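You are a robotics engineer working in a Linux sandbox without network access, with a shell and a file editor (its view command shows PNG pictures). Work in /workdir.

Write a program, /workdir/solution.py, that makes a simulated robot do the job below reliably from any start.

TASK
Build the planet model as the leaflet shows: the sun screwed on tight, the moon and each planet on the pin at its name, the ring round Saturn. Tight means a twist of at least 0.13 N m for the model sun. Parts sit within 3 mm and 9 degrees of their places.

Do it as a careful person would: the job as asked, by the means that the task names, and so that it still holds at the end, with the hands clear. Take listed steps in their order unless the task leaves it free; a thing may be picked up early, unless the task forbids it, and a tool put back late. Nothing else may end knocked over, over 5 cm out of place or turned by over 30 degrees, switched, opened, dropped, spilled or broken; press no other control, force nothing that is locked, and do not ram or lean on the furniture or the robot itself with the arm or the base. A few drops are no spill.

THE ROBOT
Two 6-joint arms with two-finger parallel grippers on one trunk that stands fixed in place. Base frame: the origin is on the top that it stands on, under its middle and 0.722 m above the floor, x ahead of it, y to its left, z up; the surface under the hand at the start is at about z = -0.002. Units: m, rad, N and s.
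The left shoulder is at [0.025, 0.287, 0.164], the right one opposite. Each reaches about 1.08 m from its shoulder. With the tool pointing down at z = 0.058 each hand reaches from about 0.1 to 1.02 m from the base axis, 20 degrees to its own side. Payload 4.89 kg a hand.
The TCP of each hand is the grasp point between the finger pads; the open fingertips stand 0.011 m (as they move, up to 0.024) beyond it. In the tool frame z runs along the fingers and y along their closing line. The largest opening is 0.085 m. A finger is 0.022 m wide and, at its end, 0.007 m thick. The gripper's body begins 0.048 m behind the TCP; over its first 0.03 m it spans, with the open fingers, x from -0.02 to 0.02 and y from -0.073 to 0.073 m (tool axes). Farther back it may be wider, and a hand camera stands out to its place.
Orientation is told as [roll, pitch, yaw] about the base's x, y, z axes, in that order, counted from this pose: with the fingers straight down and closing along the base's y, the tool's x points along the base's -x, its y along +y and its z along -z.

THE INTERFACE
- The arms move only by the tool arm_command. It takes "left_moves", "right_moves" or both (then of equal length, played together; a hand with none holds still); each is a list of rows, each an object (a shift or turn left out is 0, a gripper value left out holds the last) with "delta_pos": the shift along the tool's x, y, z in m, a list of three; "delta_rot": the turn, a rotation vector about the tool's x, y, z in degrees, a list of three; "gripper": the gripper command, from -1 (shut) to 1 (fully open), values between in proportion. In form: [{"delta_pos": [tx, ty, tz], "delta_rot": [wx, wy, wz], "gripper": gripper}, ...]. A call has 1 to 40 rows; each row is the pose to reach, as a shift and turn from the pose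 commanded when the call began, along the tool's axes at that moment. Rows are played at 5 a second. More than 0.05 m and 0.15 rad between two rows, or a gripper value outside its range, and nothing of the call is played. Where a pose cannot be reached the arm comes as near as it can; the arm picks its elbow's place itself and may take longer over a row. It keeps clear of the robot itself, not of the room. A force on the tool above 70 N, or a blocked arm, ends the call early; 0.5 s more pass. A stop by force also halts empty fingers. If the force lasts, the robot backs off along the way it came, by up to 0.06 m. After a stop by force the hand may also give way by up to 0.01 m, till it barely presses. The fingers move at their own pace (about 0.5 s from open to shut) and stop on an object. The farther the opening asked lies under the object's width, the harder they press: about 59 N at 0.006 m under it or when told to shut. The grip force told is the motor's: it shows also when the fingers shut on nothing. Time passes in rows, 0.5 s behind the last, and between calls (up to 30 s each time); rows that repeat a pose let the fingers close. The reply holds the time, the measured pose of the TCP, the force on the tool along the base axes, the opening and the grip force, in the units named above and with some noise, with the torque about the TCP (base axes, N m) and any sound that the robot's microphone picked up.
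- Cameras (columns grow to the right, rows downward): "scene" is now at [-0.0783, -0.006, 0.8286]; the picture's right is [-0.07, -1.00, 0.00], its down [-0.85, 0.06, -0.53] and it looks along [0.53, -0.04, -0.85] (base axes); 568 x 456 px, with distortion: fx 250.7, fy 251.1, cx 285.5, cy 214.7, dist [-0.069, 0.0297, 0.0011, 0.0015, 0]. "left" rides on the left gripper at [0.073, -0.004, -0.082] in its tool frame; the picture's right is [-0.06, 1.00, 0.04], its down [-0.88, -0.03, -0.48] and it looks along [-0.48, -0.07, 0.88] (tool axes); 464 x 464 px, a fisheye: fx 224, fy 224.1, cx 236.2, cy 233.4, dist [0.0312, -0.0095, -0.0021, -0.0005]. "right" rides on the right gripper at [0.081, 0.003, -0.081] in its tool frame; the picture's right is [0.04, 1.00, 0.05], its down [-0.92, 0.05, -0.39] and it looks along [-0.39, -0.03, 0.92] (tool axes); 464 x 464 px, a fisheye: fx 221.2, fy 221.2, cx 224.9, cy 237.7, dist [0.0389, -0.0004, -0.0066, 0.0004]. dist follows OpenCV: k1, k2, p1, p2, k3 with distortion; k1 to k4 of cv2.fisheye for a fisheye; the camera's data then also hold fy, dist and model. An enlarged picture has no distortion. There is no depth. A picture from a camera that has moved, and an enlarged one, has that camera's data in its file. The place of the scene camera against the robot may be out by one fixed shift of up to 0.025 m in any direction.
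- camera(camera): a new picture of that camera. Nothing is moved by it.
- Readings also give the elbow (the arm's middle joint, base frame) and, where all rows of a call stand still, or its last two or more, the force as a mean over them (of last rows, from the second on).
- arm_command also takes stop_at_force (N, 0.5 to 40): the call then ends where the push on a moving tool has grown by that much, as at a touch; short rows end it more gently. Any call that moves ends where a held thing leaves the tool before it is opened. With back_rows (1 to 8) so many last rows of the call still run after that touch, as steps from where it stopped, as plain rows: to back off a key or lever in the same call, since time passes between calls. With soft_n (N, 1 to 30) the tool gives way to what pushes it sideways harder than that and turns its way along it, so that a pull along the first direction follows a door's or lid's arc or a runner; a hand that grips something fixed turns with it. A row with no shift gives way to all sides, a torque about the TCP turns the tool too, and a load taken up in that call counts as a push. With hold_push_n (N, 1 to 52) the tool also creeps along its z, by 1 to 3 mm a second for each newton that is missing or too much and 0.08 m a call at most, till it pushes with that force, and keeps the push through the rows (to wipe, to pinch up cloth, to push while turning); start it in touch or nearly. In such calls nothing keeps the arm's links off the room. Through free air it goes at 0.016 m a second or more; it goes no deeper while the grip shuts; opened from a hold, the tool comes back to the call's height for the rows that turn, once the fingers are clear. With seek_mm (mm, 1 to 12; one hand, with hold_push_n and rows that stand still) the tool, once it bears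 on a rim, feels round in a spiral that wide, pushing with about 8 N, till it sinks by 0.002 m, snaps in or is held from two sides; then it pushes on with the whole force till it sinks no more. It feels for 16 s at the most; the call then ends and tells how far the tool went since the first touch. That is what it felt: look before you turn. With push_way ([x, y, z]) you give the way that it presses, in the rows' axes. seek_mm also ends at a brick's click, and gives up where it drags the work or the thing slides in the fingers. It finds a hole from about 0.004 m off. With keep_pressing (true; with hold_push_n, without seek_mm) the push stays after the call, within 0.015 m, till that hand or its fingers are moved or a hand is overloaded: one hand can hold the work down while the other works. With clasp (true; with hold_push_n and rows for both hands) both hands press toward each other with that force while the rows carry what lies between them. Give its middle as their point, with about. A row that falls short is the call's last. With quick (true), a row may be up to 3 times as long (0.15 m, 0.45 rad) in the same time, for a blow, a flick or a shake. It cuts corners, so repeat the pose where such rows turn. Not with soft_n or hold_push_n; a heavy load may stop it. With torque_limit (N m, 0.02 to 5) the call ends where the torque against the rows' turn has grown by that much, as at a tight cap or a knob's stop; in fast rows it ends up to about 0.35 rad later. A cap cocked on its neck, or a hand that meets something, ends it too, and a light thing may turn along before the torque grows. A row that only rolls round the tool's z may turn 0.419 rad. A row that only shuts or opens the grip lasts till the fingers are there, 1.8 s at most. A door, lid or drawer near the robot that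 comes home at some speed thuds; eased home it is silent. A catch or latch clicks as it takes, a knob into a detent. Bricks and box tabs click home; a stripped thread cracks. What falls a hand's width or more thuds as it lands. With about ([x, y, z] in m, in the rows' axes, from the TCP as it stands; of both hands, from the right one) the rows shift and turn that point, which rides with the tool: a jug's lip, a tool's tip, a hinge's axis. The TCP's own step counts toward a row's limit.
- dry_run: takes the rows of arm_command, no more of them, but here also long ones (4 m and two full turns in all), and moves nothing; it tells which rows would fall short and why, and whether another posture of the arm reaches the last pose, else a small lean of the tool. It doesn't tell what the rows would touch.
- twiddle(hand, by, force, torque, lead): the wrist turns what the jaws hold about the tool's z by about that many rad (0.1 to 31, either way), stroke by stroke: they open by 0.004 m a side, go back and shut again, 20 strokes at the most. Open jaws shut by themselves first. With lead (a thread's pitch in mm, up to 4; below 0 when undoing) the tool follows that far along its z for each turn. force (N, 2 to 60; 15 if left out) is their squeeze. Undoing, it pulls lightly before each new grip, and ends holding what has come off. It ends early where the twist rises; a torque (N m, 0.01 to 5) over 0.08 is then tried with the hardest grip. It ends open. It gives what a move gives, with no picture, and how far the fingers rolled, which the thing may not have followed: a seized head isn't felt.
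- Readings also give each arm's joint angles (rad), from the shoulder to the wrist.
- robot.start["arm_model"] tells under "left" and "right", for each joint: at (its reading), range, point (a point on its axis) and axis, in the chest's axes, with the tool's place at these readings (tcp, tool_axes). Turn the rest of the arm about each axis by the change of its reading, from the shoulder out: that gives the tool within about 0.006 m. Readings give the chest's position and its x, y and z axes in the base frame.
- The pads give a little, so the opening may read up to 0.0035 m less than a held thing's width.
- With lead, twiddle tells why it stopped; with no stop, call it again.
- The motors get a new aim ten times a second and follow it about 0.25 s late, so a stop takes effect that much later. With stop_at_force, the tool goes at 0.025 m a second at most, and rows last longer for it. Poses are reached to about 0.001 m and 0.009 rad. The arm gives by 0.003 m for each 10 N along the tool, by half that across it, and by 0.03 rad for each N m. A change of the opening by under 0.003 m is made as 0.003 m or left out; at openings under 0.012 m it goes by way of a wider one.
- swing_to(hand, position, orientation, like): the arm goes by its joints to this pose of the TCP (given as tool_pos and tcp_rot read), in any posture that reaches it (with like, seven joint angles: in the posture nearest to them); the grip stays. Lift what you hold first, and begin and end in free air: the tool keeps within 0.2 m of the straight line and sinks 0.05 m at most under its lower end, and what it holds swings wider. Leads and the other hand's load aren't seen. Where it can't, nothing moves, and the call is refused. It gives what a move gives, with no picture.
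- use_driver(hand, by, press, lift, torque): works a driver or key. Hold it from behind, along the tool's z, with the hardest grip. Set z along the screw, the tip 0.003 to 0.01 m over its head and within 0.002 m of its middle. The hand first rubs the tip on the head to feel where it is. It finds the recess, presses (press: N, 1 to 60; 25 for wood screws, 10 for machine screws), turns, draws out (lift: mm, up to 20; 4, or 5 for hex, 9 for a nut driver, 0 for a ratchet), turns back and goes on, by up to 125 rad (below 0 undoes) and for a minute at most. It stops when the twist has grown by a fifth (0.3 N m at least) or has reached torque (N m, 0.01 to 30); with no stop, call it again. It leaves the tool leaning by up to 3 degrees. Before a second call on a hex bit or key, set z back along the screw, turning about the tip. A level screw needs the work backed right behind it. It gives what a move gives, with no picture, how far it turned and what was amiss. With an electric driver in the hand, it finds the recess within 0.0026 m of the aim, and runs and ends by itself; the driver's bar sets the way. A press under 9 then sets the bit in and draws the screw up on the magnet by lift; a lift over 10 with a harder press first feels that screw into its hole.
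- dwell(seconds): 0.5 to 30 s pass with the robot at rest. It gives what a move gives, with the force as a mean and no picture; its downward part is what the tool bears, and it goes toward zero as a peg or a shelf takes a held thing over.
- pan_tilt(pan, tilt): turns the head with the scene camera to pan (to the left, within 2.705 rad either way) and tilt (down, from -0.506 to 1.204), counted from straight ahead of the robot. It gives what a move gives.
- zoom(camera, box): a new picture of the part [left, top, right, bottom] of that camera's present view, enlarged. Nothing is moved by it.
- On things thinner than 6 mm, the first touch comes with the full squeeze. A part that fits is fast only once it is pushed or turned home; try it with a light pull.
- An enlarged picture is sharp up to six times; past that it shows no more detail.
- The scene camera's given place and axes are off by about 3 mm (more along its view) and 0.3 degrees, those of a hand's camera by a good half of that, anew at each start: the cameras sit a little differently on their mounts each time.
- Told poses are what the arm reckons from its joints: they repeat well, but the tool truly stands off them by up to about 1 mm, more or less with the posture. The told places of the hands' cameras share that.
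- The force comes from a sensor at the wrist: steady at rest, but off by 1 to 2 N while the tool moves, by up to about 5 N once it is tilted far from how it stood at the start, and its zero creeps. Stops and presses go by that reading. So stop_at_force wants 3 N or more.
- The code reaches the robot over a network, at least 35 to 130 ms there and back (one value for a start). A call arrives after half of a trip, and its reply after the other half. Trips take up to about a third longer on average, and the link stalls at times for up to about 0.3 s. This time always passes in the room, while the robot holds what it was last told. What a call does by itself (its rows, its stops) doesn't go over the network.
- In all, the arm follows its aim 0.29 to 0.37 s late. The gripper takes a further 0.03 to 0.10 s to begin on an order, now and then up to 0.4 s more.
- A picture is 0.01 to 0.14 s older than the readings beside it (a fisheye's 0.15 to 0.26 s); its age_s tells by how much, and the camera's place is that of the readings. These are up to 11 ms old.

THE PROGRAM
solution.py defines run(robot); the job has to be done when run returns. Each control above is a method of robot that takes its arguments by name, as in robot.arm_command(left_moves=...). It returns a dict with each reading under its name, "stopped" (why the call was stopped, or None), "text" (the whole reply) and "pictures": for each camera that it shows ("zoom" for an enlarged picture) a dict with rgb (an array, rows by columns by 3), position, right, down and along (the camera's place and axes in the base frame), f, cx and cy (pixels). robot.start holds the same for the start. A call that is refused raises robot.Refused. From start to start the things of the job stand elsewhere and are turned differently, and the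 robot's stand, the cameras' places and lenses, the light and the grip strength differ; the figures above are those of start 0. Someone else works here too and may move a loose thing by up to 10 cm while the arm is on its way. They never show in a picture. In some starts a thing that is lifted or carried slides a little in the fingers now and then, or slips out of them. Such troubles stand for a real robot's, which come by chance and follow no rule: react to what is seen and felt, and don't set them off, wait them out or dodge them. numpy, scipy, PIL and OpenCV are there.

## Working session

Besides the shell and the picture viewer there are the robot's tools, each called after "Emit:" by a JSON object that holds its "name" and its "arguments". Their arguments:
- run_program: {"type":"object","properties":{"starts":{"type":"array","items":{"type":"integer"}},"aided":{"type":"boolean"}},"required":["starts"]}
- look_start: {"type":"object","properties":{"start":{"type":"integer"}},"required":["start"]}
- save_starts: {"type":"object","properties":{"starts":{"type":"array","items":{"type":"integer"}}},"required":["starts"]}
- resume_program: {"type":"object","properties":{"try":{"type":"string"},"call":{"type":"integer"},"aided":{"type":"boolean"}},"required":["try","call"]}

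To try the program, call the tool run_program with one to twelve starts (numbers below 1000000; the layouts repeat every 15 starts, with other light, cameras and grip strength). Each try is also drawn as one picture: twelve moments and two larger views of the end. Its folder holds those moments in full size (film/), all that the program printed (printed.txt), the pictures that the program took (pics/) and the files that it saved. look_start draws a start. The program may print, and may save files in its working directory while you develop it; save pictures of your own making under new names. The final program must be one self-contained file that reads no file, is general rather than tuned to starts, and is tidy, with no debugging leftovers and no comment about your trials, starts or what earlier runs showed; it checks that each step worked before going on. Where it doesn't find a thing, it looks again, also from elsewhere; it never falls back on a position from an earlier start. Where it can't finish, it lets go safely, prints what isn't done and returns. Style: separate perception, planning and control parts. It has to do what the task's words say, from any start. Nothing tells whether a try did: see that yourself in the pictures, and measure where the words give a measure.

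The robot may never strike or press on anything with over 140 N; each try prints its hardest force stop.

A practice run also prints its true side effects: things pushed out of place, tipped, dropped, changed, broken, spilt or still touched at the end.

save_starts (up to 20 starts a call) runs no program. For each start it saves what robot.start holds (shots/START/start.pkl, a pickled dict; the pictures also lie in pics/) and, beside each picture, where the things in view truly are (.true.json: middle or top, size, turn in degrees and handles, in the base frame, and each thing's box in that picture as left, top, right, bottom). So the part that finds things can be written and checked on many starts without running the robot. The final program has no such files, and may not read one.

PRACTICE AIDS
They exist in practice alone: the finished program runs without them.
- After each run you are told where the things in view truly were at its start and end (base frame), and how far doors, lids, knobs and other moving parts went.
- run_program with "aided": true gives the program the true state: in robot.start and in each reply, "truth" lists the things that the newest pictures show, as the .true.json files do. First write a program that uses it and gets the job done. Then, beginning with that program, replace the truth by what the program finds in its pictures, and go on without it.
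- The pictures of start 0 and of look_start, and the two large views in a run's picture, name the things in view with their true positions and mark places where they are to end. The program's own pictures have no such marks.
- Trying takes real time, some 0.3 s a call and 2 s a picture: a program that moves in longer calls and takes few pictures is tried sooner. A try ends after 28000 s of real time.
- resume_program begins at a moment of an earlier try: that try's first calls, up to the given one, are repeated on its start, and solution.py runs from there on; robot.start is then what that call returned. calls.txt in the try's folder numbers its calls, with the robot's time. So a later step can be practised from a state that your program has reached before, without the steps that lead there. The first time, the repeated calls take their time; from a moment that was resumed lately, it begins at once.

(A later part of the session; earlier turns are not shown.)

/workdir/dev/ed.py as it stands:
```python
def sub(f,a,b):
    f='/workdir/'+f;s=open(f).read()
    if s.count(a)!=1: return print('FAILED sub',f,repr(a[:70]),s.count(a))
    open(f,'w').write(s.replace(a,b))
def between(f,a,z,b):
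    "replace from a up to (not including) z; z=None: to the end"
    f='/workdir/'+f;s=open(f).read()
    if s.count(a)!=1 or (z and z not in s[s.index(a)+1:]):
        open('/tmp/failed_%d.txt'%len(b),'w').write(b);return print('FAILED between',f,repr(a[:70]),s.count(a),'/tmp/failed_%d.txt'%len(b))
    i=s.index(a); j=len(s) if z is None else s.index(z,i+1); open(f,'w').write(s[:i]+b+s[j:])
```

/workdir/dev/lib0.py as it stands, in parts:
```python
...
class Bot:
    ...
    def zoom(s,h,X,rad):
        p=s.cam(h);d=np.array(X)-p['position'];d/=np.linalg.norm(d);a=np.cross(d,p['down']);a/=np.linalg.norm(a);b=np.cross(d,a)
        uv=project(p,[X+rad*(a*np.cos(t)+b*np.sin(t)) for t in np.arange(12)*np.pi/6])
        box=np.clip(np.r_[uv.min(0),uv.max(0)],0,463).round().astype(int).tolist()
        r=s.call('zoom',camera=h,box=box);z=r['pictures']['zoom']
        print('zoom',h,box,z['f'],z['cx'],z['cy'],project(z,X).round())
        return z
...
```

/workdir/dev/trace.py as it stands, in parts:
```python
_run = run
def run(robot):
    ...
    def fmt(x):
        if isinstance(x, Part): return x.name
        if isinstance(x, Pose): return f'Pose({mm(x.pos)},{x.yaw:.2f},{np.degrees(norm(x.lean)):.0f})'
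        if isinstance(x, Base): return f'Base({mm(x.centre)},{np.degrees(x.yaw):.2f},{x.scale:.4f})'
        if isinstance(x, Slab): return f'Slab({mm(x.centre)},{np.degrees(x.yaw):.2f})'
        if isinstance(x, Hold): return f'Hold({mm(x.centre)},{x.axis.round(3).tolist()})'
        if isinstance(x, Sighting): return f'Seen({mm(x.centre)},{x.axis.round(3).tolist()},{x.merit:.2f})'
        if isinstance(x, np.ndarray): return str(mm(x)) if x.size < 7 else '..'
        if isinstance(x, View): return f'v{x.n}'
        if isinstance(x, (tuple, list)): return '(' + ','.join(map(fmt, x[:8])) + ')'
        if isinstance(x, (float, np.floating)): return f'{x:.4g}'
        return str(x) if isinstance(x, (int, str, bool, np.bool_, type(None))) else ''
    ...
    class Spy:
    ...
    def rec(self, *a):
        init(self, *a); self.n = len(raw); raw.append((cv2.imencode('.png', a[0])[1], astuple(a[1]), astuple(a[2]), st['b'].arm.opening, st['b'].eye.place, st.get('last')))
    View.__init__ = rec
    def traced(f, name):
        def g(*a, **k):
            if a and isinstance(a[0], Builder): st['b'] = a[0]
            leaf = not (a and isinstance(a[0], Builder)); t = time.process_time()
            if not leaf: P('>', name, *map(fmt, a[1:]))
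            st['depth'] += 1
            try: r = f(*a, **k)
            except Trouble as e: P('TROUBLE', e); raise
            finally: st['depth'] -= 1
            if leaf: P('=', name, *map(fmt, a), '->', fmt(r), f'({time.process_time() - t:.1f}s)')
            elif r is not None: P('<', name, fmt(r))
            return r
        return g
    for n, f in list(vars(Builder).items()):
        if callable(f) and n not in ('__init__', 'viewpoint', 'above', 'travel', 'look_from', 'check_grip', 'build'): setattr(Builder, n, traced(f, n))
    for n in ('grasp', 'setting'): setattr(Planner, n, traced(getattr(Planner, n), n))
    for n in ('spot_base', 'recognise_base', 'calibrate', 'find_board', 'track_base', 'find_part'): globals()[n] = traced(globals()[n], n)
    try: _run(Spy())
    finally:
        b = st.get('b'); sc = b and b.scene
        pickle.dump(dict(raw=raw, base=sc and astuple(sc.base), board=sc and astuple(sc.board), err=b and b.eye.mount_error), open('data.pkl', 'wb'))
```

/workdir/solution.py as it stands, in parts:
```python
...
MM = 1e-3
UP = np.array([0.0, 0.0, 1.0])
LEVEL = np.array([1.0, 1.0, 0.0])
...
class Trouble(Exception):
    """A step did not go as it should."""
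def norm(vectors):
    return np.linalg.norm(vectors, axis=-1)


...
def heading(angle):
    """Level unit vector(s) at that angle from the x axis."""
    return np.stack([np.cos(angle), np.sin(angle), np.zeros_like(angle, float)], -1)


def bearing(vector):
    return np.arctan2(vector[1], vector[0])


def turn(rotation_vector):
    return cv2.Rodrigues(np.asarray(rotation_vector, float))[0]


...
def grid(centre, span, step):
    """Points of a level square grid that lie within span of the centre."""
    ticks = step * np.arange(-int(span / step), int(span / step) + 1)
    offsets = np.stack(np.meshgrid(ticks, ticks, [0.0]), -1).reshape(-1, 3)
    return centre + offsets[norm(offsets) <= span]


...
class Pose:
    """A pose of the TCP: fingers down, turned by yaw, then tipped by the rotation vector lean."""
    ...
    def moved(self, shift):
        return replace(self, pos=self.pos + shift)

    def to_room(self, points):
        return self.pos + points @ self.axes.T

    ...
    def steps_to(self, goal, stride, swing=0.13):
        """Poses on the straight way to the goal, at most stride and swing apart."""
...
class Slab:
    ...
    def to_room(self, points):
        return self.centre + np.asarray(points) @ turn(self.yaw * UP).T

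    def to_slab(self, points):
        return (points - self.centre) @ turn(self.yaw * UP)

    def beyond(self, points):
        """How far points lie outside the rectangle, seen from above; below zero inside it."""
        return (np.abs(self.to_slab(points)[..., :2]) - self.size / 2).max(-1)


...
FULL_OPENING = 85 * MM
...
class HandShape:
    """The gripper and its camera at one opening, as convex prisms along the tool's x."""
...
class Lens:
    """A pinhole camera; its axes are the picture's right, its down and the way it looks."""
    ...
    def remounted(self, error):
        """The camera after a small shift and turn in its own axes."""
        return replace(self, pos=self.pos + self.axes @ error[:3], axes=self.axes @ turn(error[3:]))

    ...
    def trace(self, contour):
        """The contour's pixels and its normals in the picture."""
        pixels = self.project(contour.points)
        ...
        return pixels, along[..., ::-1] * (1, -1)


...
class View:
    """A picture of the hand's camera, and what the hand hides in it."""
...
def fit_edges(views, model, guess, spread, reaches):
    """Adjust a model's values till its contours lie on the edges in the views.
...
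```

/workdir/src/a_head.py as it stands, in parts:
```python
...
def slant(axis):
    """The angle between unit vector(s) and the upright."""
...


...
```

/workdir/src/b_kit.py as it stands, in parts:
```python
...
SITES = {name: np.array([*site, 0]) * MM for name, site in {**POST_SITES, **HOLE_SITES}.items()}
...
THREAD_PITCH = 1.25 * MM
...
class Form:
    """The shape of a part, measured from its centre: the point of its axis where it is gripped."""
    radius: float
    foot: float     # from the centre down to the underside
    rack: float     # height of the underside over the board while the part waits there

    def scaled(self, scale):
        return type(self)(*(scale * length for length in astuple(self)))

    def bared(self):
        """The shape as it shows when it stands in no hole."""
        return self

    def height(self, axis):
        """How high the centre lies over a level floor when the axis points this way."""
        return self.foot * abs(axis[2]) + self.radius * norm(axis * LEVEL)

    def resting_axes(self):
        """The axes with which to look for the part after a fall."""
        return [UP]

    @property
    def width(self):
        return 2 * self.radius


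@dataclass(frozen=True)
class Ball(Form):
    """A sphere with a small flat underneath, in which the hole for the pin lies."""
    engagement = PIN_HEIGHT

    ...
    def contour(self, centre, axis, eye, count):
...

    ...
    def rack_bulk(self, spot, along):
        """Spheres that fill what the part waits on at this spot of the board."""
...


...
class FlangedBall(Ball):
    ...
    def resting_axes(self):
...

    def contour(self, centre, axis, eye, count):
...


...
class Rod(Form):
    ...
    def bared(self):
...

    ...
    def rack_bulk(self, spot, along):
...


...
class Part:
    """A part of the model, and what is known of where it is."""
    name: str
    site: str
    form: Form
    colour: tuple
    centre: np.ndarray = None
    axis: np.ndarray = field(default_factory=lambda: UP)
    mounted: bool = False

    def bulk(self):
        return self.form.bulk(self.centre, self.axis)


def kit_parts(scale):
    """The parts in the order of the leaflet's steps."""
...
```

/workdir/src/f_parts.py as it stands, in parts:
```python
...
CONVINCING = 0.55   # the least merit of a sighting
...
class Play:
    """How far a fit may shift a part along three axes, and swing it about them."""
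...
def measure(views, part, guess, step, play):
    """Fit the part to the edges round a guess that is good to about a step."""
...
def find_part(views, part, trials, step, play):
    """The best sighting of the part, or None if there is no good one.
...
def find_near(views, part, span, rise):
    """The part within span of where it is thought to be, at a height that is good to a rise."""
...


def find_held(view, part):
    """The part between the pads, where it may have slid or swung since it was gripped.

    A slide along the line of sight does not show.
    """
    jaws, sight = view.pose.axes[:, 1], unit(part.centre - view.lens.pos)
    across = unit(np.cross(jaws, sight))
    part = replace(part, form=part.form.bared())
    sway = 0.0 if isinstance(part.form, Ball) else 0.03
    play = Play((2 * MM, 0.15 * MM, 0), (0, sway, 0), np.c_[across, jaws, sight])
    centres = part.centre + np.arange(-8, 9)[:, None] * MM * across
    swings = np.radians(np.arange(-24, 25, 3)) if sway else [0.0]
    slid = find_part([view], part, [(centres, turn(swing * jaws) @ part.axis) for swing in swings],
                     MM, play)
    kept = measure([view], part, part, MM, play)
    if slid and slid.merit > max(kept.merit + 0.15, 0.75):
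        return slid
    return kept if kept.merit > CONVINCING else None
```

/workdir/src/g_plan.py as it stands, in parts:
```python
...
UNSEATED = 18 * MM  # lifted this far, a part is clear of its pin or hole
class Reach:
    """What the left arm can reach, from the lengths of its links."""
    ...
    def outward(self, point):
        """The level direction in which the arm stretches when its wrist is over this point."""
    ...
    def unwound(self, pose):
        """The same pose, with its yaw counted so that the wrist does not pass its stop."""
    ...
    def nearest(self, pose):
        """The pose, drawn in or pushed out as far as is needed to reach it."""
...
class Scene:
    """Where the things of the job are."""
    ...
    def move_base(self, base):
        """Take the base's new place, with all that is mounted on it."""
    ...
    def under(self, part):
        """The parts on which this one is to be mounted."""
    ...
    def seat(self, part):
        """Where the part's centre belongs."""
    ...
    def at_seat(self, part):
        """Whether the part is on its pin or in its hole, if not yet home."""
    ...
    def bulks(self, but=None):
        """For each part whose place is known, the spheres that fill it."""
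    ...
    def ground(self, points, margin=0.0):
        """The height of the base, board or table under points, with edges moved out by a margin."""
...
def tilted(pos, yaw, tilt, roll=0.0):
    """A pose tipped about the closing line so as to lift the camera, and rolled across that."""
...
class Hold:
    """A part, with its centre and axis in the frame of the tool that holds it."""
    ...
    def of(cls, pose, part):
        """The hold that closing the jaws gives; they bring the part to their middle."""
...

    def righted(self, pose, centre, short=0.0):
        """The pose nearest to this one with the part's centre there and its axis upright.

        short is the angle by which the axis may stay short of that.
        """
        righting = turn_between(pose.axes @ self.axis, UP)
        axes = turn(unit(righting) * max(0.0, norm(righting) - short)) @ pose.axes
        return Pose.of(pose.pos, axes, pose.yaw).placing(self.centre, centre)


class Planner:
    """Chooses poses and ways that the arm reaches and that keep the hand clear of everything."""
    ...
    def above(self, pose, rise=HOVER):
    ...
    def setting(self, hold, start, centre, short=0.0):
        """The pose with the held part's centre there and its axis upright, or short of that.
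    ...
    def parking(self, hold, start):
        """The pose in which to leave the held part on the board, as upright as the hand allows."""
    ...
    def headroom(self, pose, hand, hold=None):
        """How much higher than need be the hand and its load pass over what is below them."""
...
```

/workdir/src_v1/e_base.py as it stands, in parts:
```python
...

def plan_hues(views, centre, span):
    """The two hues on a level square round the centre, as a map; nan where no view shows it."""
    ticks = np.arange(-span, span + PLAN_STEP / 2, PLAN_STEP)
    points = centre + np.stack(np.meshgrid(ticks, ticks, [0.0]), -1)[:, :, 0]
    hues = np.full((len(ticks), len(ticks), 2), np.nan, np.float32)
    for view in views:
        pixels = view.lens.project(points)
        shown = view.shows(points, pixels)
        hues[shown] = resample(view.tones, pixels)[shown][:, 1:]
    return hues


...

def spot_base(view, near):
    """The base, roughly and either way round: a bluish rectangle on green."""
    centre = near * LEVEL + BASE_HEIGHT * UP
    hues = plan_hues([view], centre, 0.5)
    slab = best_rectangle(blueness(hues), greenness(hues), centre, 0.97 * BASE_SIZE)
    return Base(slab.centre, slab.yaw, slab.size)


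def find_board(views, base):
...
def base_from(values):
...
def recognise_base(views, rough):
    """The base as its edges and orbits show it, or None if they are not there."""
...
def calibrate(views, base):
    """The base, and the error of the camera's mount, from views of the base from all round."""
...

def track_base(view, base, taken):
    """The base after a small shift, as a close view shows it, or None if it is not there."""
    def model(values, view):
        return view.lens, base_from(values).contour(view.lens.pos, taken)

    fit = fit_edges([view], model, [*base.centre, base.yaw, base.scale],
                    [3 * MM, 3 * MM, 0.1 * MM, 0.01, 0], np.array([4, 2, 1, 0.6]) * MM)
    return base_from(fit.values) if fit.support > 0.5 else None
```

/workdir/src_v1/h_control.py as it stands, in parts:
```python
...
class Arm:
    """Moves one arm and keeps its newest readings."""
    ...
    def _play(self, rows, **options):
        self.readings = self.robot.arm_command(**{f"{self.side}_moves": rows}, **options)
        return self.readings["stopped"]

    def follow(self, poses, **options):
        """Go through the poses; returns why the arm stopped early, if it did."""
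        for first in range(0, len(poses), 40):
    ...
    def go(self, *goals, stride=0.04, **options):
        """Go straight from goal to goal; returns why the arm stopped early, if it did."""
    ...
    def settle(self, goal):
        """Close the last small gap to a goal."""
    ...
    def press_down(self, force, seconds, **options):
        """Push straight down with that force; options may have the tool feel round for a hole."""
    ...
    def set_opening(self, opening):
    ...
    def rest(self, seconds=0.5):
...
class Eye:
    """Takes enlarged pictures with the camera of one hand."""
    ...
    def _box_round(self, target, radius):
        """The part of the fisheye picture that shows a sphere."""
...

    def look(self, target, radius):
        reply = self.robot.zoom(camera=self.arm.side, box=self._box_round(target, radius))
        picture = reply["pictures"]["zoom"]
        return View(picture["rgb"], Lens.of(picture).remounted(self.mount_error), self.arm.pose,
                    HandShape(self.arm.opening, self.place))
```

```bash
cd /workdir; python3 - <<'E'
exec(open('/workdir/dev/ed.py').read())
sub('src/h_control.py','''        self.readings = self.robot.arm_command(**{f"{self.side}_moves": rows}, **options)
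''','''        try:
            self.readings = self.robot.arm_command(**{f"{self.side}_moves": rows}, **options)
        except self.robot.Refused as refusal:
            raise Trouble(f"a move was refused: {refusal}") from refusal
''')
between('src/h_control.py','    def look(self',None,'''    def look(self, target, radius, hiding=()):
        """A view of a sphere round the target; hiding are the bulks that may be in the way."""
        self.arm.rest()
        try:
            reply = self.robot.zoom(camera=self.arm.side, box=self._box_round(target, radius))
        except self.robot.Refused as refusal:
            raise Trouble(f"a picture was refused: {refusal}") from refusal
        picture = reply["pictures"]["zoom"]
        return View(picture["rgb"], Lens.of(picture).remounted(self.mount_error), self.arm.pose,
                    HandShape(self.arm.opening, self.place),
                    [sphere for bulk in hiding for sphere in bulk])


class Rig:
    """The working arm with its camera, what it holds, and what is known of the scene."""
    PARKED = Pose(np.array([0.2, -0.18, 0.48]), 0.0)
    CLEAR_HEIGHT = 0.36

    def __init__(self, robot):
        self.arm, self.idle_arm = Arm(robot, "left"), Arm(robot, "right")
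        self.eye = Eye(robot, self.arm)
        self.reach = Reach(robot.start)
        self.scene = self.planner = self.hold = None

    @property
    def hand(self):
        return HandShape(self.arm.opening, self.eye.place)

    def raise_arms(self):
        for arm in (self.idle_arm, self.arm):
            arm.go(arm.pose.moved(max(0.0, self.CLEAR_HEIGHT - arm.pose.pos[2]) * UP))
        self.idle_arm.go(self.PARKED)

    def travel(self, goal):
        """Go to a pose through free air."""
        if self.planner:
            stopped = self.arm.follow(self.planner.way(self.arm.pose, goal, self.hand, self.hold))
        else:
            stopped = self.arm.go(goal)
        if stopped or norm(self.arm.pose.pos - goal.pos) > 8 * MM:
            raise Trouble(f"the arm did not get to its goal ({stopped})")


''')
E
cat > src/i_job.py <<'E'
# ======================================================================================
# The job: finding things
# ======================================================================================

class Scout:
    """Carries the camera about and keeps the scene up to date."""
    WORK_CENTRE = np.array([0.45, -0.05, 0.0])
    STRAY = 2.5 * MM    # how far a mounted part may seem to be from its seat

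    def __init__(self, rig):
        self.rig, self.eye, self.reach = rig, rig.eye, rig.reach

    @property
    def scene(self):
        return self.rig.scene

    def viewpoint(self, target, height, side, tilt=0.0):
        """A pose over the target with the camera on one side of it, counted from outward."""
        towards = bearing(self.reach.outward(target)) + side
        pos = target + height * (UP + np.tan(tilt) * heading(towards))
        pose = self.reach.nearest(tilted(pos, towards + np.pi, -tilt))
        if self.rig.planner:
            rise = max(0.0, -self.rig.planner.headroom(pose, self.rig.hand))
            pose = self.rig.planner.above(pose, rise)
        return self.reach.unwound(pose)

    def look_round(self, target, radius, height, sides, tilt=0.0, but=None):
        """Views of the target from those of the sides that the arm gets to."""
        views = []
        for side in sides:
            try:
                self.rig.travel(self.viewpoint(target, height, side, tilt))
            except Trouble:
                continue
            views.append(self.eye.look(target, radius, self.scene.bulks(but) if but else ()))
        return views

    def find_base(self):
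        """The base, a view of it, and wide views of what is round it."""
        for shift, side in (((0, 0, 0), 1.6), ((0.1, 0.25, 0), 2.6), ((0.2, -0.15, 0), -1.6)):
            near = self.WORK_CENTRE + shift
            wide = self.look_round(near, 0.4, 0.33, [side])
            rough = spot_base(wide, near)
            views = self.look_round(rough.centre, 0.19, 0.25, [1.6])
            base = recognise_base(views, rough)
            if base:
                return base, views, wide + [self.eye.look(base.centre, 0.45)]
        raise Trouble("the base of the model is nowhere to be seen")

    def explore(self):
        """Find the base, true the camera on it, and find the board and the parts."""
        base, views, wide = self.find_base()
        views += self.look_round(base.centre, 0.13, 0.12, (0.4, 2.6), tilt=0.45)
        views += self.look_round(base.centre, 0.09, 0.08, (3.6, 5.7, 1.5))
        base, self.eye.mount_error = calibrate(views, base)
        self.rig.scene = Scene(base, find_board(wide, base), kit_parts(base.scale))
        self.rig.planner = Planner(self.reach, self.scene, self.eye.place)
        self.survey()

    def survey(self):
        """Find the parts that wait in their racks, the large ones first."""
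        scene, views = self.scene, []
        for end in (-1, 1):
            middle = scene.board.to_room([0.34 * end * scene.board.size[0], 0, 0])
            views += self.look_round(middle, 0.15, 0.17, (0.4, 1.9, 4.5)[::end])
        spots = grid(scene.board.centre, 0.45, 2 * MM)
        spots = spots[(scene.board.beyond(spots) < 0) & (scene.base.beyond(spots) > 0)]
        waiting = [part for part in scene.parts if not part.mounted]
        for part in sorted(waiting, key=lambda part: -part.form.radius - part.form.foot):
            seen = find_racked(views, part, spots)
            if seen:
                part.centre, part.axis = seen.centre, UP
                spot = seen.centre * LEVEL + scene.board.centre * UP
                scene.racks[part] = part.form.rack_bulk(spot, heading(scene.board.yaw))
                spots = spots[norm(spots - spot) > part.form.radius + 5 * MM]

    def search(self, part):
        """Find a part that is not where it was: first near there, then all over."""
        scene = self.scene
        last = scene.board.centre if part.centre is None else part.centre
        part.centre = None
        stations = [scene.board.to_room([along, across, 0])
                    for along in (-0.36, -0.12, 0.12, 0.36) for across in (-0.11, 0.11)]
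        for station in [last, *sorted(stations, key=lambda station: norm(station - last))]:
            station = station * LEVEL + scene.board.centre * UP
            views = self.look_round(station, 0.16, 0.22, (0.4, 1.9, 4.5), but=part)
            spots = grid(station, 0.18, 2.5 * MM)
            spots[:, 2] = scene.ground(spots)
            on_pin = replace(part, centre=scene.seat(part) + 3 * MM * UP, axis=UP)
            for seen in (find_near(views, on_pin, 2 * MM, 4 * MM), find_racked(views, part, spots),
                         find_fallen(views, part, spots)):
                if seen and self.examine(part, seen):
                    return
        raise Trouble(f"{part.name} is nowhere to be seen")

    def examine(self, part, seen):
        """Take a close look from all round at how the part lies; returns whether it is there."""
        part.centre, part.axis = seen.centre, seen.axis
        views = self.look_round(part.centre, part.form.extent + 8 * MM, 0.06, (3.6, 5.2, 0.4, 2.0),
                                tilt=0.45, but=part)
        seen = find_lie(views, part)
        part.centre, part.axis = (seen.centre, seen.axis) if seen else (None, UP)
        return bool(seen)

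    def sight_part(self, part):
        """Look at the part from where the hand hovers; returns how far it is from where it was."""
        view = self.eye.look(part.centre, part.form.extent + 13 * MM, self.scene.bulks(part))
        seen = find_near([view], part, 8 * MM, 0)
        if not seen:
            raise Trouble(f"{part.name} is not where it was")
        shift, part.centre = seen.centre - part.centre, seen.centre
        return shift

    def sight_hold(self):
        """Look at how the part lies between the pads."""
        hold, pose = self.rig.hold, self.rig.arm.pose
        part = hold.part
        view = self.eye.look(pose.to_room(hold.centre), part.form.extent + 11 * MM)
        part.centre, part.axis = view.pose.to_room(hold.centre), view.pose.axes @ hold.axis
        seen = find_held(view, part)
        if seen:
            part.centre, part.axis = seen.centre, seen.axis
            self.rig.hold = Hold.of(view.pose, part)

    def sight_base(self, part):
        """Look at the base round the part's site, from where the hand hovers."""
        scene = self.scene
        view = self.eye.look(scene.base.site(part.site), 0.07, scene.bulks())
        base = track_base([view], scene.base)
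        if not base:
            raise Trouble("the base is not where it was")
        scene.move_base(base)

    def check_seat(self, part):
        self.sight_base(part)
        self.sight_part(part)
        if norm(part.centre - self.scene.seat(part)) > self.STRAY:
            raise Trouble(f"{part.name} does not sit in its place")

    def inspect(self):
        """Look the model over; a part that is off its seat counts as mounted no longer."""
        scene = self.scene
        views = self.look_round(scene.base.centre, 0.17, 0.2, (4.5, 0.4, 1.9))
        base = track_base(views, scene.base)
        if not base:
            base, views, wide = self.find_base()
            views += self.look_round(base.centre, 0.17, 0.2, (4.5, 0.4, 1.9))
            centre = base.centre * LEVEL + scene.base.centre * UP
            base = track_base(views, replace(base, centre=centre, size=scene.base.size))
            if not base:
                raise Trouble("the views of the base do not agree")
            scene.board = find_board(wide, base)
        scene.move_base(base)
        for site in SITES:
            for part in reversed(scene.parts):
                if part.site == site and part.mounted:
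                    seen = find_near(views, part, 3 * MM, 2 * MM)
                    part.mounted = seen and norm(seen.centre - scene.seat(part)) < self.STRAY
                    part.doubtful = not part.mounted
                    if part.mounted:
                        break


# ======================================================================================
# The job: mounting the parts
# ======================================================================================

class Builder:
    """Mounts the parts one by one, and takes up again what goes wrong."""
    TOUCH, PUSH, SEATING = 7.0, 15.0, 21.0      # N
    SNUG, TIGHT = 0.08, 0.24                    # N m
    PROBES = np.array([(0, 0, 0), (1.5, 0, 0), (-1.5, 0, 0), (3, 0, 0), (-3, 0, 0), (0, 1.5, 0),
                       (0, -1.5, 0)]) * MM
    ROUNDS, ATTEMPTS = 3, 7

    def __init__(self, rig, scout):
        self.rig, self.scout, self.arm = rig, scout, rig.arm
        self.scene, self.planner = rig.scene, rig.planner

    def holds(self, part):
        return abs(self.arm.opening - part.form.width + MM) < 3 * MM

    def check_grip(self, part):
        if not self.holds(part):
            raise Trouble(f"{part.name} is not between the fingers")

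    def grip(self, part):
        arm, planner = self.arm, self.planner
        grasp = planner.grasp(part)
        self.rig.travel(planner.above(grasp))
        arm.set_opening(part.form.width + planner.JAW_GAP)
        grasp = grasp.moved(self.scout.sight_part(part))
        if arm.go(planner.above(grasp, UNSEATED), grasp, stride=5 * MM, stop_at_force=self.TOUCH):
            if norm(arm.pose.pos - grasp.pos) > 2 * MM:
                raise Trouble(f"the hand met something on its way to {part.name}")
        else:
            arm.settle(grasp)
        self.rig.hold = Hold.of(arm.pose, part)
        arm.set_opening(0)
        self.check_grip(part)

    def let_go(self, part):
        self.rig.hold = None
        self.arm.set_opening(part.form.width + self.planner.JAW_GAP)
        self.arm.go(self.planner.above(self.arm.pose), stride=0.015)

    def park(self, part):
        """Leave the held part on a free spot of the board, to take it anew."""
        arm, hold = self.arm, self.rig.hold
        pose = self.planner.parking(hold, arm.pose)
        self.rig.travel(self.planner.above(pose, 10 * MM))
        self.check_grip(part)
        arm.go(pose.moved(-3 * MM * UP), stride=0.8 * MM, stop_at_force=4)
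        part.centre, part.axis = arm.pose.to_room(hold.centre), arm.pose.axes @ hold.axis
        if slant(part.axis) < 0.1:
            part.centre[2], part.axis = self.scene.board.centre[2] + part.form.foot, UP
        else:
            part.doubtful = True
        self.let_go(part)

    def insert(self, part, pose):
        """Carry the part onto its pin or into its hole; where it misses, lift it and try beside."""
        arm, engagement = self.arm, part.form.engagement
        self.rig.travel(self.planner.above(pose))
        self.check_grip(part)
        self.scout.sight_hold()
        self.scout.sight_base(part)
        home = self.rig.hold.righted(pose, self.scene.seat(part))

        def engaged():
            return arm.pose.pos[2] - home.pos[2] < (0.7 if part.screwed else 0.45) * engagement

        for probe in self.PROBES @ turn(home.yaw * UP).T:
            entry = home.moved(probe + (engagement + 4 * MM) * UP)
            arm.go(entry, stride=0.012)
            arm.settle(entry)
            arm.go(home.moved(probe - 3 * MM * UP), stride=1.2 * MM, stop_at_force=self.TOUCH)
            if not engaged():
                arm.press_down(self.PUSH, 2)
            self.check_grip(part)
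            if engaged():
                return
            arm.go(arm.pose.moved((entry.pos - arm.pose.pos) * UP), stride=4 * MM)
        raise Trouble(f"{part.name} does not go onto its place")

    def screw_on(self, part):
        """Turn the sun down its thread stroke by stroke, then tighten it in small steps."""
        arm = self.arm
        start = Pose(arm.pose.pos, bearing(self.rig.reach.outward(arm.pose.pos)) + 2.5)

        def turned(angle):
            height = arm.pose.pos[2] - angle * THREAD_PITCH / (2 * np.pi)
            return Pose(start.pos * LEVEL + height * UP, arm.pose.yaw - angle)

        arm.press_down(5, 1)
        for _ in range(9):
            angle = arm.pose.yaw - start.yaw + 4.2
            snug = angle > 0 and arm.follow(arm.pose.steps_to(turned(angle), 1, 0.11),
                                            torque_limit=self.SNUG)
            arm.set_opening(part.form.width + self.planner.JAW_GAP)
            arm.follow(arm.pose.steps_to(replace(turned(0), yaw=start.yaw), 1, 0.14))
            arm.rest()
            slack = arm.twist
            arm.set_opening(0)
            self.check_grip(part)
            for step in range(70 if snug else 0):
                arm.follow([replace(arm.pose, yaw=arm.pose.yaw - 0.015)] * 3)
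                if arm.twist - slack > self.TIGHT:
                    return
                if step > 3 and arm.twist - slack < 0.03:
                    break
        raise Trouble("the sun does not get tight")

    def advance(self, part):
        """Mount the part, or else bring it to where it can be taken better."""
        arm = self.arm
        if part.centre is None or part.doubtful:
            self.scout.search(part)
            part.doubtful = False
        self.grip(part)
        if not self.scene.at_seat(part):
            arm.go(self.planner.above(arm.pose, UNSEATED), stride=4 * MM)
            self.check_grip(part)
            pose = self.planner.setting(self.rig.hold, arm.pose, self.scene.seat(part))
            if pose is None or part.screwed and not self.rig.hold.centred:
                self.park(part)
                return
            self.insert(part, pose)
        self.rig.hold = None
        part.centre, part.axis = self.scene.seat(part), UP
        if part.screwed:
            self.screw_on(part)
        else:
            arm.press_down(self.SEATING, 2)
        self.let_go(part)
        self.scout.check_seat(part)
        part.mounted = True

    def recover(self, part):
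        """Free the hand without dropping anything, and see how the model stands."""
        arm, part.doubtful = self.arm, True
        if self.rig.hold and self.holds(part):
            try:
                arm.go(self.planner.above(arm.pose, UNSEATED), stride=5 * MM)
                self.park(part)
            except Trouble:
                if self.holds(part):
                    arm.go(replace(arm.pose, pos=arm.pose.pos * LEVEL), stride=4 * MM,
                           stop_at_force=4)
        if self.rig.hold:
            part.centre = arm.pose.to_room(self.rig.hold.centre)
        self.let_go(part)
        arm.set_opening(FULL_OPENING)
        self.scout.inspect()

    def mount(self, part):
        for _ in range(self.ATTEMPTS):
            if part.mounted or not all(other.mounted for other in self.scene.under(part)):
                return
            try:
                self.advance(part)
            except Trouble as trouble:
                print(f"Trouble: {trouble}.")
                if part.centre is None:
                    return
                self.recover(part)

    def build(self):
        for _ in range(self.ROUNDS):
            for part in self.scene.parts:
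                self.mount(part)
            self.arm.set_opening(FULL_OPENING)
            self.scout.inspect()
            if all(part.mounted for part in self.scene.parts):
                return


def run(robot):
    rig = Rig(robot)
    scout = Scout(rig)
    try:
        rig.raise_arms()
        scout.explore()
        Builder(rig, scout).build()
    except Trouble as trouble:
        print(f"Stopped: {trouble}.")
    parts = rig.scene.parts if rig.scene else kit_parts(1.0)
    missing = [part.name for part in parts if not part.mounted]
    print(f"Not mounted: {', '.join(missing)}." if missing else "The planet model is built.")
E
python3 - <<'E'
exec(open('/workdir/dev/ed.py').read())
sub('src/b_kit.py','''    mounted: bool = False
''','''    doubtful: bool = False      # it may have moved since it was last seen
    mounted: bool = False

    @property
    def screwed(self):
        return self.name == "sun"
''')
sub('src/b_kit.py','''    @property
    def width(self):
        return 2 * self.radius
''','''    @property
    def width(self):
        return 2 * self.radius

    @property
    def extent(self):
        """The radius that a picture from above has to cover."""
        return max(self.width / 2, 0.7 * self.foot)
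''')
sub('src/g_plan.py','''    def righted(''','''    @property
    def centred(self):
        """Whether the part turns about its own axis when the wrist rolls."""
        return slant(-self.axis) < 0.03 and norm(self.centre * LEVEL) < 2 * MM

    def righted(''')
sub('src/e_base.py','def spot_base(view, near)','def spot_base(views, near)')
sub('src/e_base.py','plan_hues([view], centre','plan_hues(views, centre')
between('src/e_base.py','def track_base',None,'''def track_base(views, base):
    """The base after a small shift, or None if it is not there."""
    def model(values, view):
        return view.lens, base_from(values).contour(view.lens.pos)

    fit = fit_edges(views, model, [*base.centre, base.yaw, base.scale],
                    [3 * MM, 3 * MM, 0, 0.01, 0], np.array([6, 4, 2, 1, 0.6]) * MM)
    return base_from(fit.values) if fit.support > 0.5 else None


''')
sub('src/f_parts.py','def find_held','''def find_racked(views, part, spots):
    """The part standing upright in a rack at one of these spots."""
    return find_part(views, part, [(spots + (part.form.rack + part.form.foot) * UP, UP)], 2 * MM,
                     Play((6 * MM, 6 * MM, 0.3 * MM), (0.01, 0.01, 0.01)))


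def find_fallen(views, part, spots):
    """The part lying in any way at one of these spots."""
    form = part.form.bared()
    trials = ((spots + form.height(axis) * UP, axis) for axis in form.resting_axes())
    return find_part(views, replace(part, form=form), trials, 2.5 * MM,
                     Play((6 * MM, 6 * MM, 3 * MM), (0.1, 0.1, 0.1)))


def find_lie(views, part):
    seen = measure(views, replace(part, form=part.form.bared()), part, 2 * MM,
                   Play((3 * MM, 3 * MM, 3 * MM), (0.1, 0.1, 0.1)))
    return seen if seen.merit > CONVINCING else None


def find_held''')
# harness
f='dev/trace.py'
sub(f,"st['b'].arm.opening, st['b'].eye.place, st.get('last')))","st['b'].arm.opening, st['b'].eye.place, st.get('last'), np.array(a[4])))")
sub(f,'''            if a and isinstance(a[0], Builder): st['b'] = a[0]
            leaf = not (a and isinstance(a[0], Builder))''','''            if a and isinstance(a[0], (Builder, Scout)): st['b'] = a[0].rig
            leaf = not (a and isinstance(a[0], (Builder, Scout)))''')
between(f,'    for n, f in list(vars(Builder)','    finally:\n        b =','''    st['P'] = P; spy = Spy()
    if 'experiment' in globals(): experiment(st, spy)
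    for C in (Builder, Scout):
      for n, f in list(vars(C).items()):
        if callable(f) and n not in ('__init__', 'viewpoint', 'look_round', 'holds', 'check_grip', 'build', 'mount'): setattr(C, n, traced(f, n))
    for n in ('grasp', 'parking'): setattr(Planner, n, traced(getattr(Planner, n), n))
    for n in ('spot_base', 'recognise_base', 'calibrate', 'find_board', 'track_base', 'find_near', 'find_racked', 'find_fallen', 'find_lie', 'find_held'): globals()[n] = traced(globals()[n], n)
    try: _run(spy)
''')
sub(f,"if isinstance(x, Hold): return f'Hold(","if isinstance(x, Hold): return f'Hold({x.part.name},")
E
cat > mk.sh <<'E'
cd /workdir; cat src/[a-z]_*.py dev/trace.py $1 > solution.py; python3 -m py_compile solution.py
E
cat > dev/x_drop.py <<'E'


def experiment(st, robot):
    rng = np.random.default_rng(int(robot.start['left_tool_pos'][0] * 1e5))
    def build(self):
        arm, sc = self.arm, self.scene
        for i, part in enumerate(sc.parts):
            try:
                self.grip(part)
                arm.go(self.planner.above(arm.pose, UNSEATED), stride=4 * MM)
                spot = sc.board.to_room([-0.16 + 0.32 * (i * 0.38 % 1), -0.09, part.form.foot + rng.uniform(0.04, 0.11)])
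                pose = self.planner.setting(self.rig.hold, arm.pose, spot)
                if pose is None: spot = spot + 0.05 * UP; pose = self.planner.setting(self.rig.hold, arm.pose, spot)
                way = heading(sc.board.yaw) * rng.choice([-1, 1]) * 0.02
                self.rig.travel(self.planner.above(pose.moved(-3 * way), 0))
                g = 2 * (part.form.width + 0.012) / FULL_OPENING - 1
                arm._play([dict(delta_pos=((k + 1) * way @ arm.pose.axes).tolist(), **({'gripper': g} if k > 1 else {})) for k in range(6)])
                self.rig.hold = None; arm.rest(3); part.centre = None
                st['P']('DROPPED', part.name, spot.round(3))
            except Trouble as t: print(t); self.let_go(part)
        arm.set_opening(FULL_OPENING)
        self.scout.look_round(sc.base.centre, 0.4, 0.3, [1.6])
        truth = [t for t in st['last']]
        for part in sc.parts:
            n = 'planet ring' if 'ring' in part.name else ('long rod' if part.form.foot > 0.05 else 'short rod') if 'rod' in part.name else 'model ' + part.name.lower()
            t = [t for t in truth if t['name'] == n]
            if t: truth.remove(t[0]); part.centre = np.array(t[0]['centre']); st['P']('LIES', part.name, t[0]['centre'], sc.board.to_slab(part.centre).round(3), t[0].get('tilt'))
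        for part in sc.parts:
            if part.centre is not None and part.centre[2] > -0.02:
                vs = self.scout.look_round(part.centre, part.form.extent + 8 * MM, 0.06, (3.6, 5.2, 0.4, 2.0), tilt=0.45, but=part)
                st['P']('EXAM', part.name, part.centre.tolist(), [v.n for v in vs])
        for a in (-0.12, 0.12):
            vs = self.scout.look_round(sc.board.to_room([a, -0.11, 0]), 0.16, 0.22, (0.4, 1.9, 4.5)); st['P']('STATION', a, [v.n for v in vs])
    Builder.build = build
E
sh mk.sh dev/x_drop.py
```

```text
(no output)
```

Emit:
{"name": "run_program", "arguments": {"starts": [44,49], "aided": true}}

```text
start 44: the program ran to its end; ended at 909 s after 397 calls; force stops 0; side effects: sky mars on the floor; sky jupiter rod on the floor; picture: runs/018_start44/film.png
truly, at the start (base frame, m): model mercury middle [0.629, -0.222, 0.014], turned 8.0 degrees; model venus middle [0.272, 0.178, 0.017], turned -116.0 degrees; model earth middle [0.617, -0.303, 0.018], turned -110.0 degrees; model moon middle [0.232, 0.129, 0.012], turned -40.0 degrees; model mars middle [0.703, -0.305, 0.015], turned -47.0 degrees; long rod middle [0.534, -0.326, 0.042], turned -72.0 degrees; model jupiter middle [0.314, 0.132, 0.027], turned 132.0 degrees; long rod middle [0.238, 0.006, 0.042], turned -166.0 degrees; model saturn middle [0.664, -0.261, 0.023], turned 172.0 degrees; planet ring middle [0.29, 0.064, 0.008], turned 134.0 degrees; short rod middle [0.206, 0.042, 0.029], turned 33.0 degrees; model uranus middle [0.582, -0.264, 0.02], turned 178.0 degrees; short rod middle [0.566, -0.362, 0.029], turned -176.0 degrees; model neptune middle [0.352, 0.088, 0.019], turned -71.0 degrees; model sun middle [0.635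, -0.351, 0.023], turned 165.0 degrees; leaflet middle [0.23, -0.314, 0.123], turned 124.0 degrees
truly, at the end (base frame, m): model mercury middle [0.545, -0.093, 0.008], turned 11.0 degrees; model venus middle [0.472, 0.021, 0.01], turned -152.0 degrees; model earth middle [0.579, -0.111, 0.011], turned -99.0 degrees; model moon middle [0.511, 0.028, 0.006], turned 60.0 degrees; model mars middle [0.842, 0.2, -0.72], turned -141.0 degrees; long rod middle [0.738, -0.158, -0.72], turned -19.0 degrees; model jupiter middle [0.444, 0.041, 0.02], turned 137.0 degrees; long rod middle [0.461, 0.004, 0.005], turned -117.0 degrees; model saturn middle [0.738, -0.17, 0.008], turned 128.0 degrees; planet ring middle [0.548, -0.064, 0.009], turned 140.0 degrees; short rod middle [0.561, -0.106, 0.005], turned -172.0 degrees; model uranus middle [0.517, -0.024, 0.013], turned -174.0 degrees; short rod middle [0.599, -0.089, 0.005], turned -172.0 degrees; model neptune middle [0.414, 0.076, 0.013], turned -87.0 degrees; model sun middle [0.607, -0.14, 0.024], turned 173.0 degrees; green work board middle [0.447, -0.105, 0.002], turned 132.0 degrees
Not mounted: sun, Mercury, Venus, Earth, moon, Mars, the rod of Jupiter, the rod of Saturn, the rod of Uranus, the rod of Neptune, Jupiter, Saturn, Uranus, Neptune, the ring.

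start 49: the program ran to its end; ended at 857 s after 382 calls; force stops 0; side effects: sky saturn rod on the floor; sky saturn on the floor; sky neptune rod on the floor; picture: runs/018_start49/film.png
truly, at the start (base frame, m): model mercury middle [0.153, 0.155, 0.019], turned 113.0 degrees; model venus middle [0.588, -0.228, 0.022], turned -21.0 degrees; model earth middle [0.278, 0.129, 0.023], turned -158.0 degrees; model moon middle [0.589, -0.146, 0.018], turned 32.0 degrees; model mars middle [0.673, -0.219, 0.021], turned 168.0 degrees; long rod middle [0.508, -0.26, 0.048], turned -61.0 degrees; model jupiter middle [0.234, 0.167, 0.032], turned 139.0 degrees; long rod middle [0.544, -0.292, 0.048], turned -132.0 degrees; model saturn middle [0.629, -0.181, 0.028], turned 139.0 degrees; planet ring middle [0.218, 0.098, 0.014], turned 126.0 degrees; short rod middle [0.138, 0.065, 0.035], turned -149.0 degrees; model uranus middle [0.187, 0.209, 0.025], turned 160.0 degrees; short rod middle [0.174, 0.034, 0.035], turned 15.0 degrees; model neptune middle [0.548, -0.193, 0.025], turned 178.0 degrees; model sun middle [0.629, -0.318, 0.029], turned -95.0 degrees; planet model base middle [0.379, -0.07, 0.027], turned 139.0 degrees
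truly, at the end (base frame, m): model mercury middle [0.497, -0.02, 0.012], turned 109.0 degrees; model venus middle [0.377, 0.088, 0.016], turned -1.0 degrees; model earth middle [0.497, -0.041, 0.017], turned -53.0 degrees; model moon middle [0.47, -0.012, 0.011], turned -161.0 degrees; model mars middle [0.258, 0.155, 0.014], turned -44.0 degrees; long rod middle [0.354, 0.078, 0.01], turned 46.0 degrees; model jupiter middle [0.4, 0.066, 0.026], turned 150.0 degrees; long rod middle [0.656, 0.165, -0.715], turned -140.0 degrees; model saturn middle [0.653, 0.04, -0.703], turned 118.0 degrees; planet ring middle [0.524, -0.03, 0.019], turned 104.0 degrees; short rod middle [0.45, 0.0, 0.023], turned -154.0 degrees; model uranus middle [0.441, 0.048, 0.019], turned 24.0 degrees; short rod middle [0.683, 0.114, -0.715], turned -21.0 degrees; model neptune middle [0.314, 0.128, 0.019], turned -10.0 degrees; model sun middle [0.563, -0.081, 0.029], turned -83.0 degrees; green work board middle [0.395, -0.052, 0.008], turned 139.0 degrees
Not mounted: sun, Mercury, Venus, Earth, moon, Mars, the rod of Jupiter, the rod of Saturn, the rod of Uranus, the rod of Neptune, Jupiter, Saturn, Uranus, Neptune, the ring.
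```

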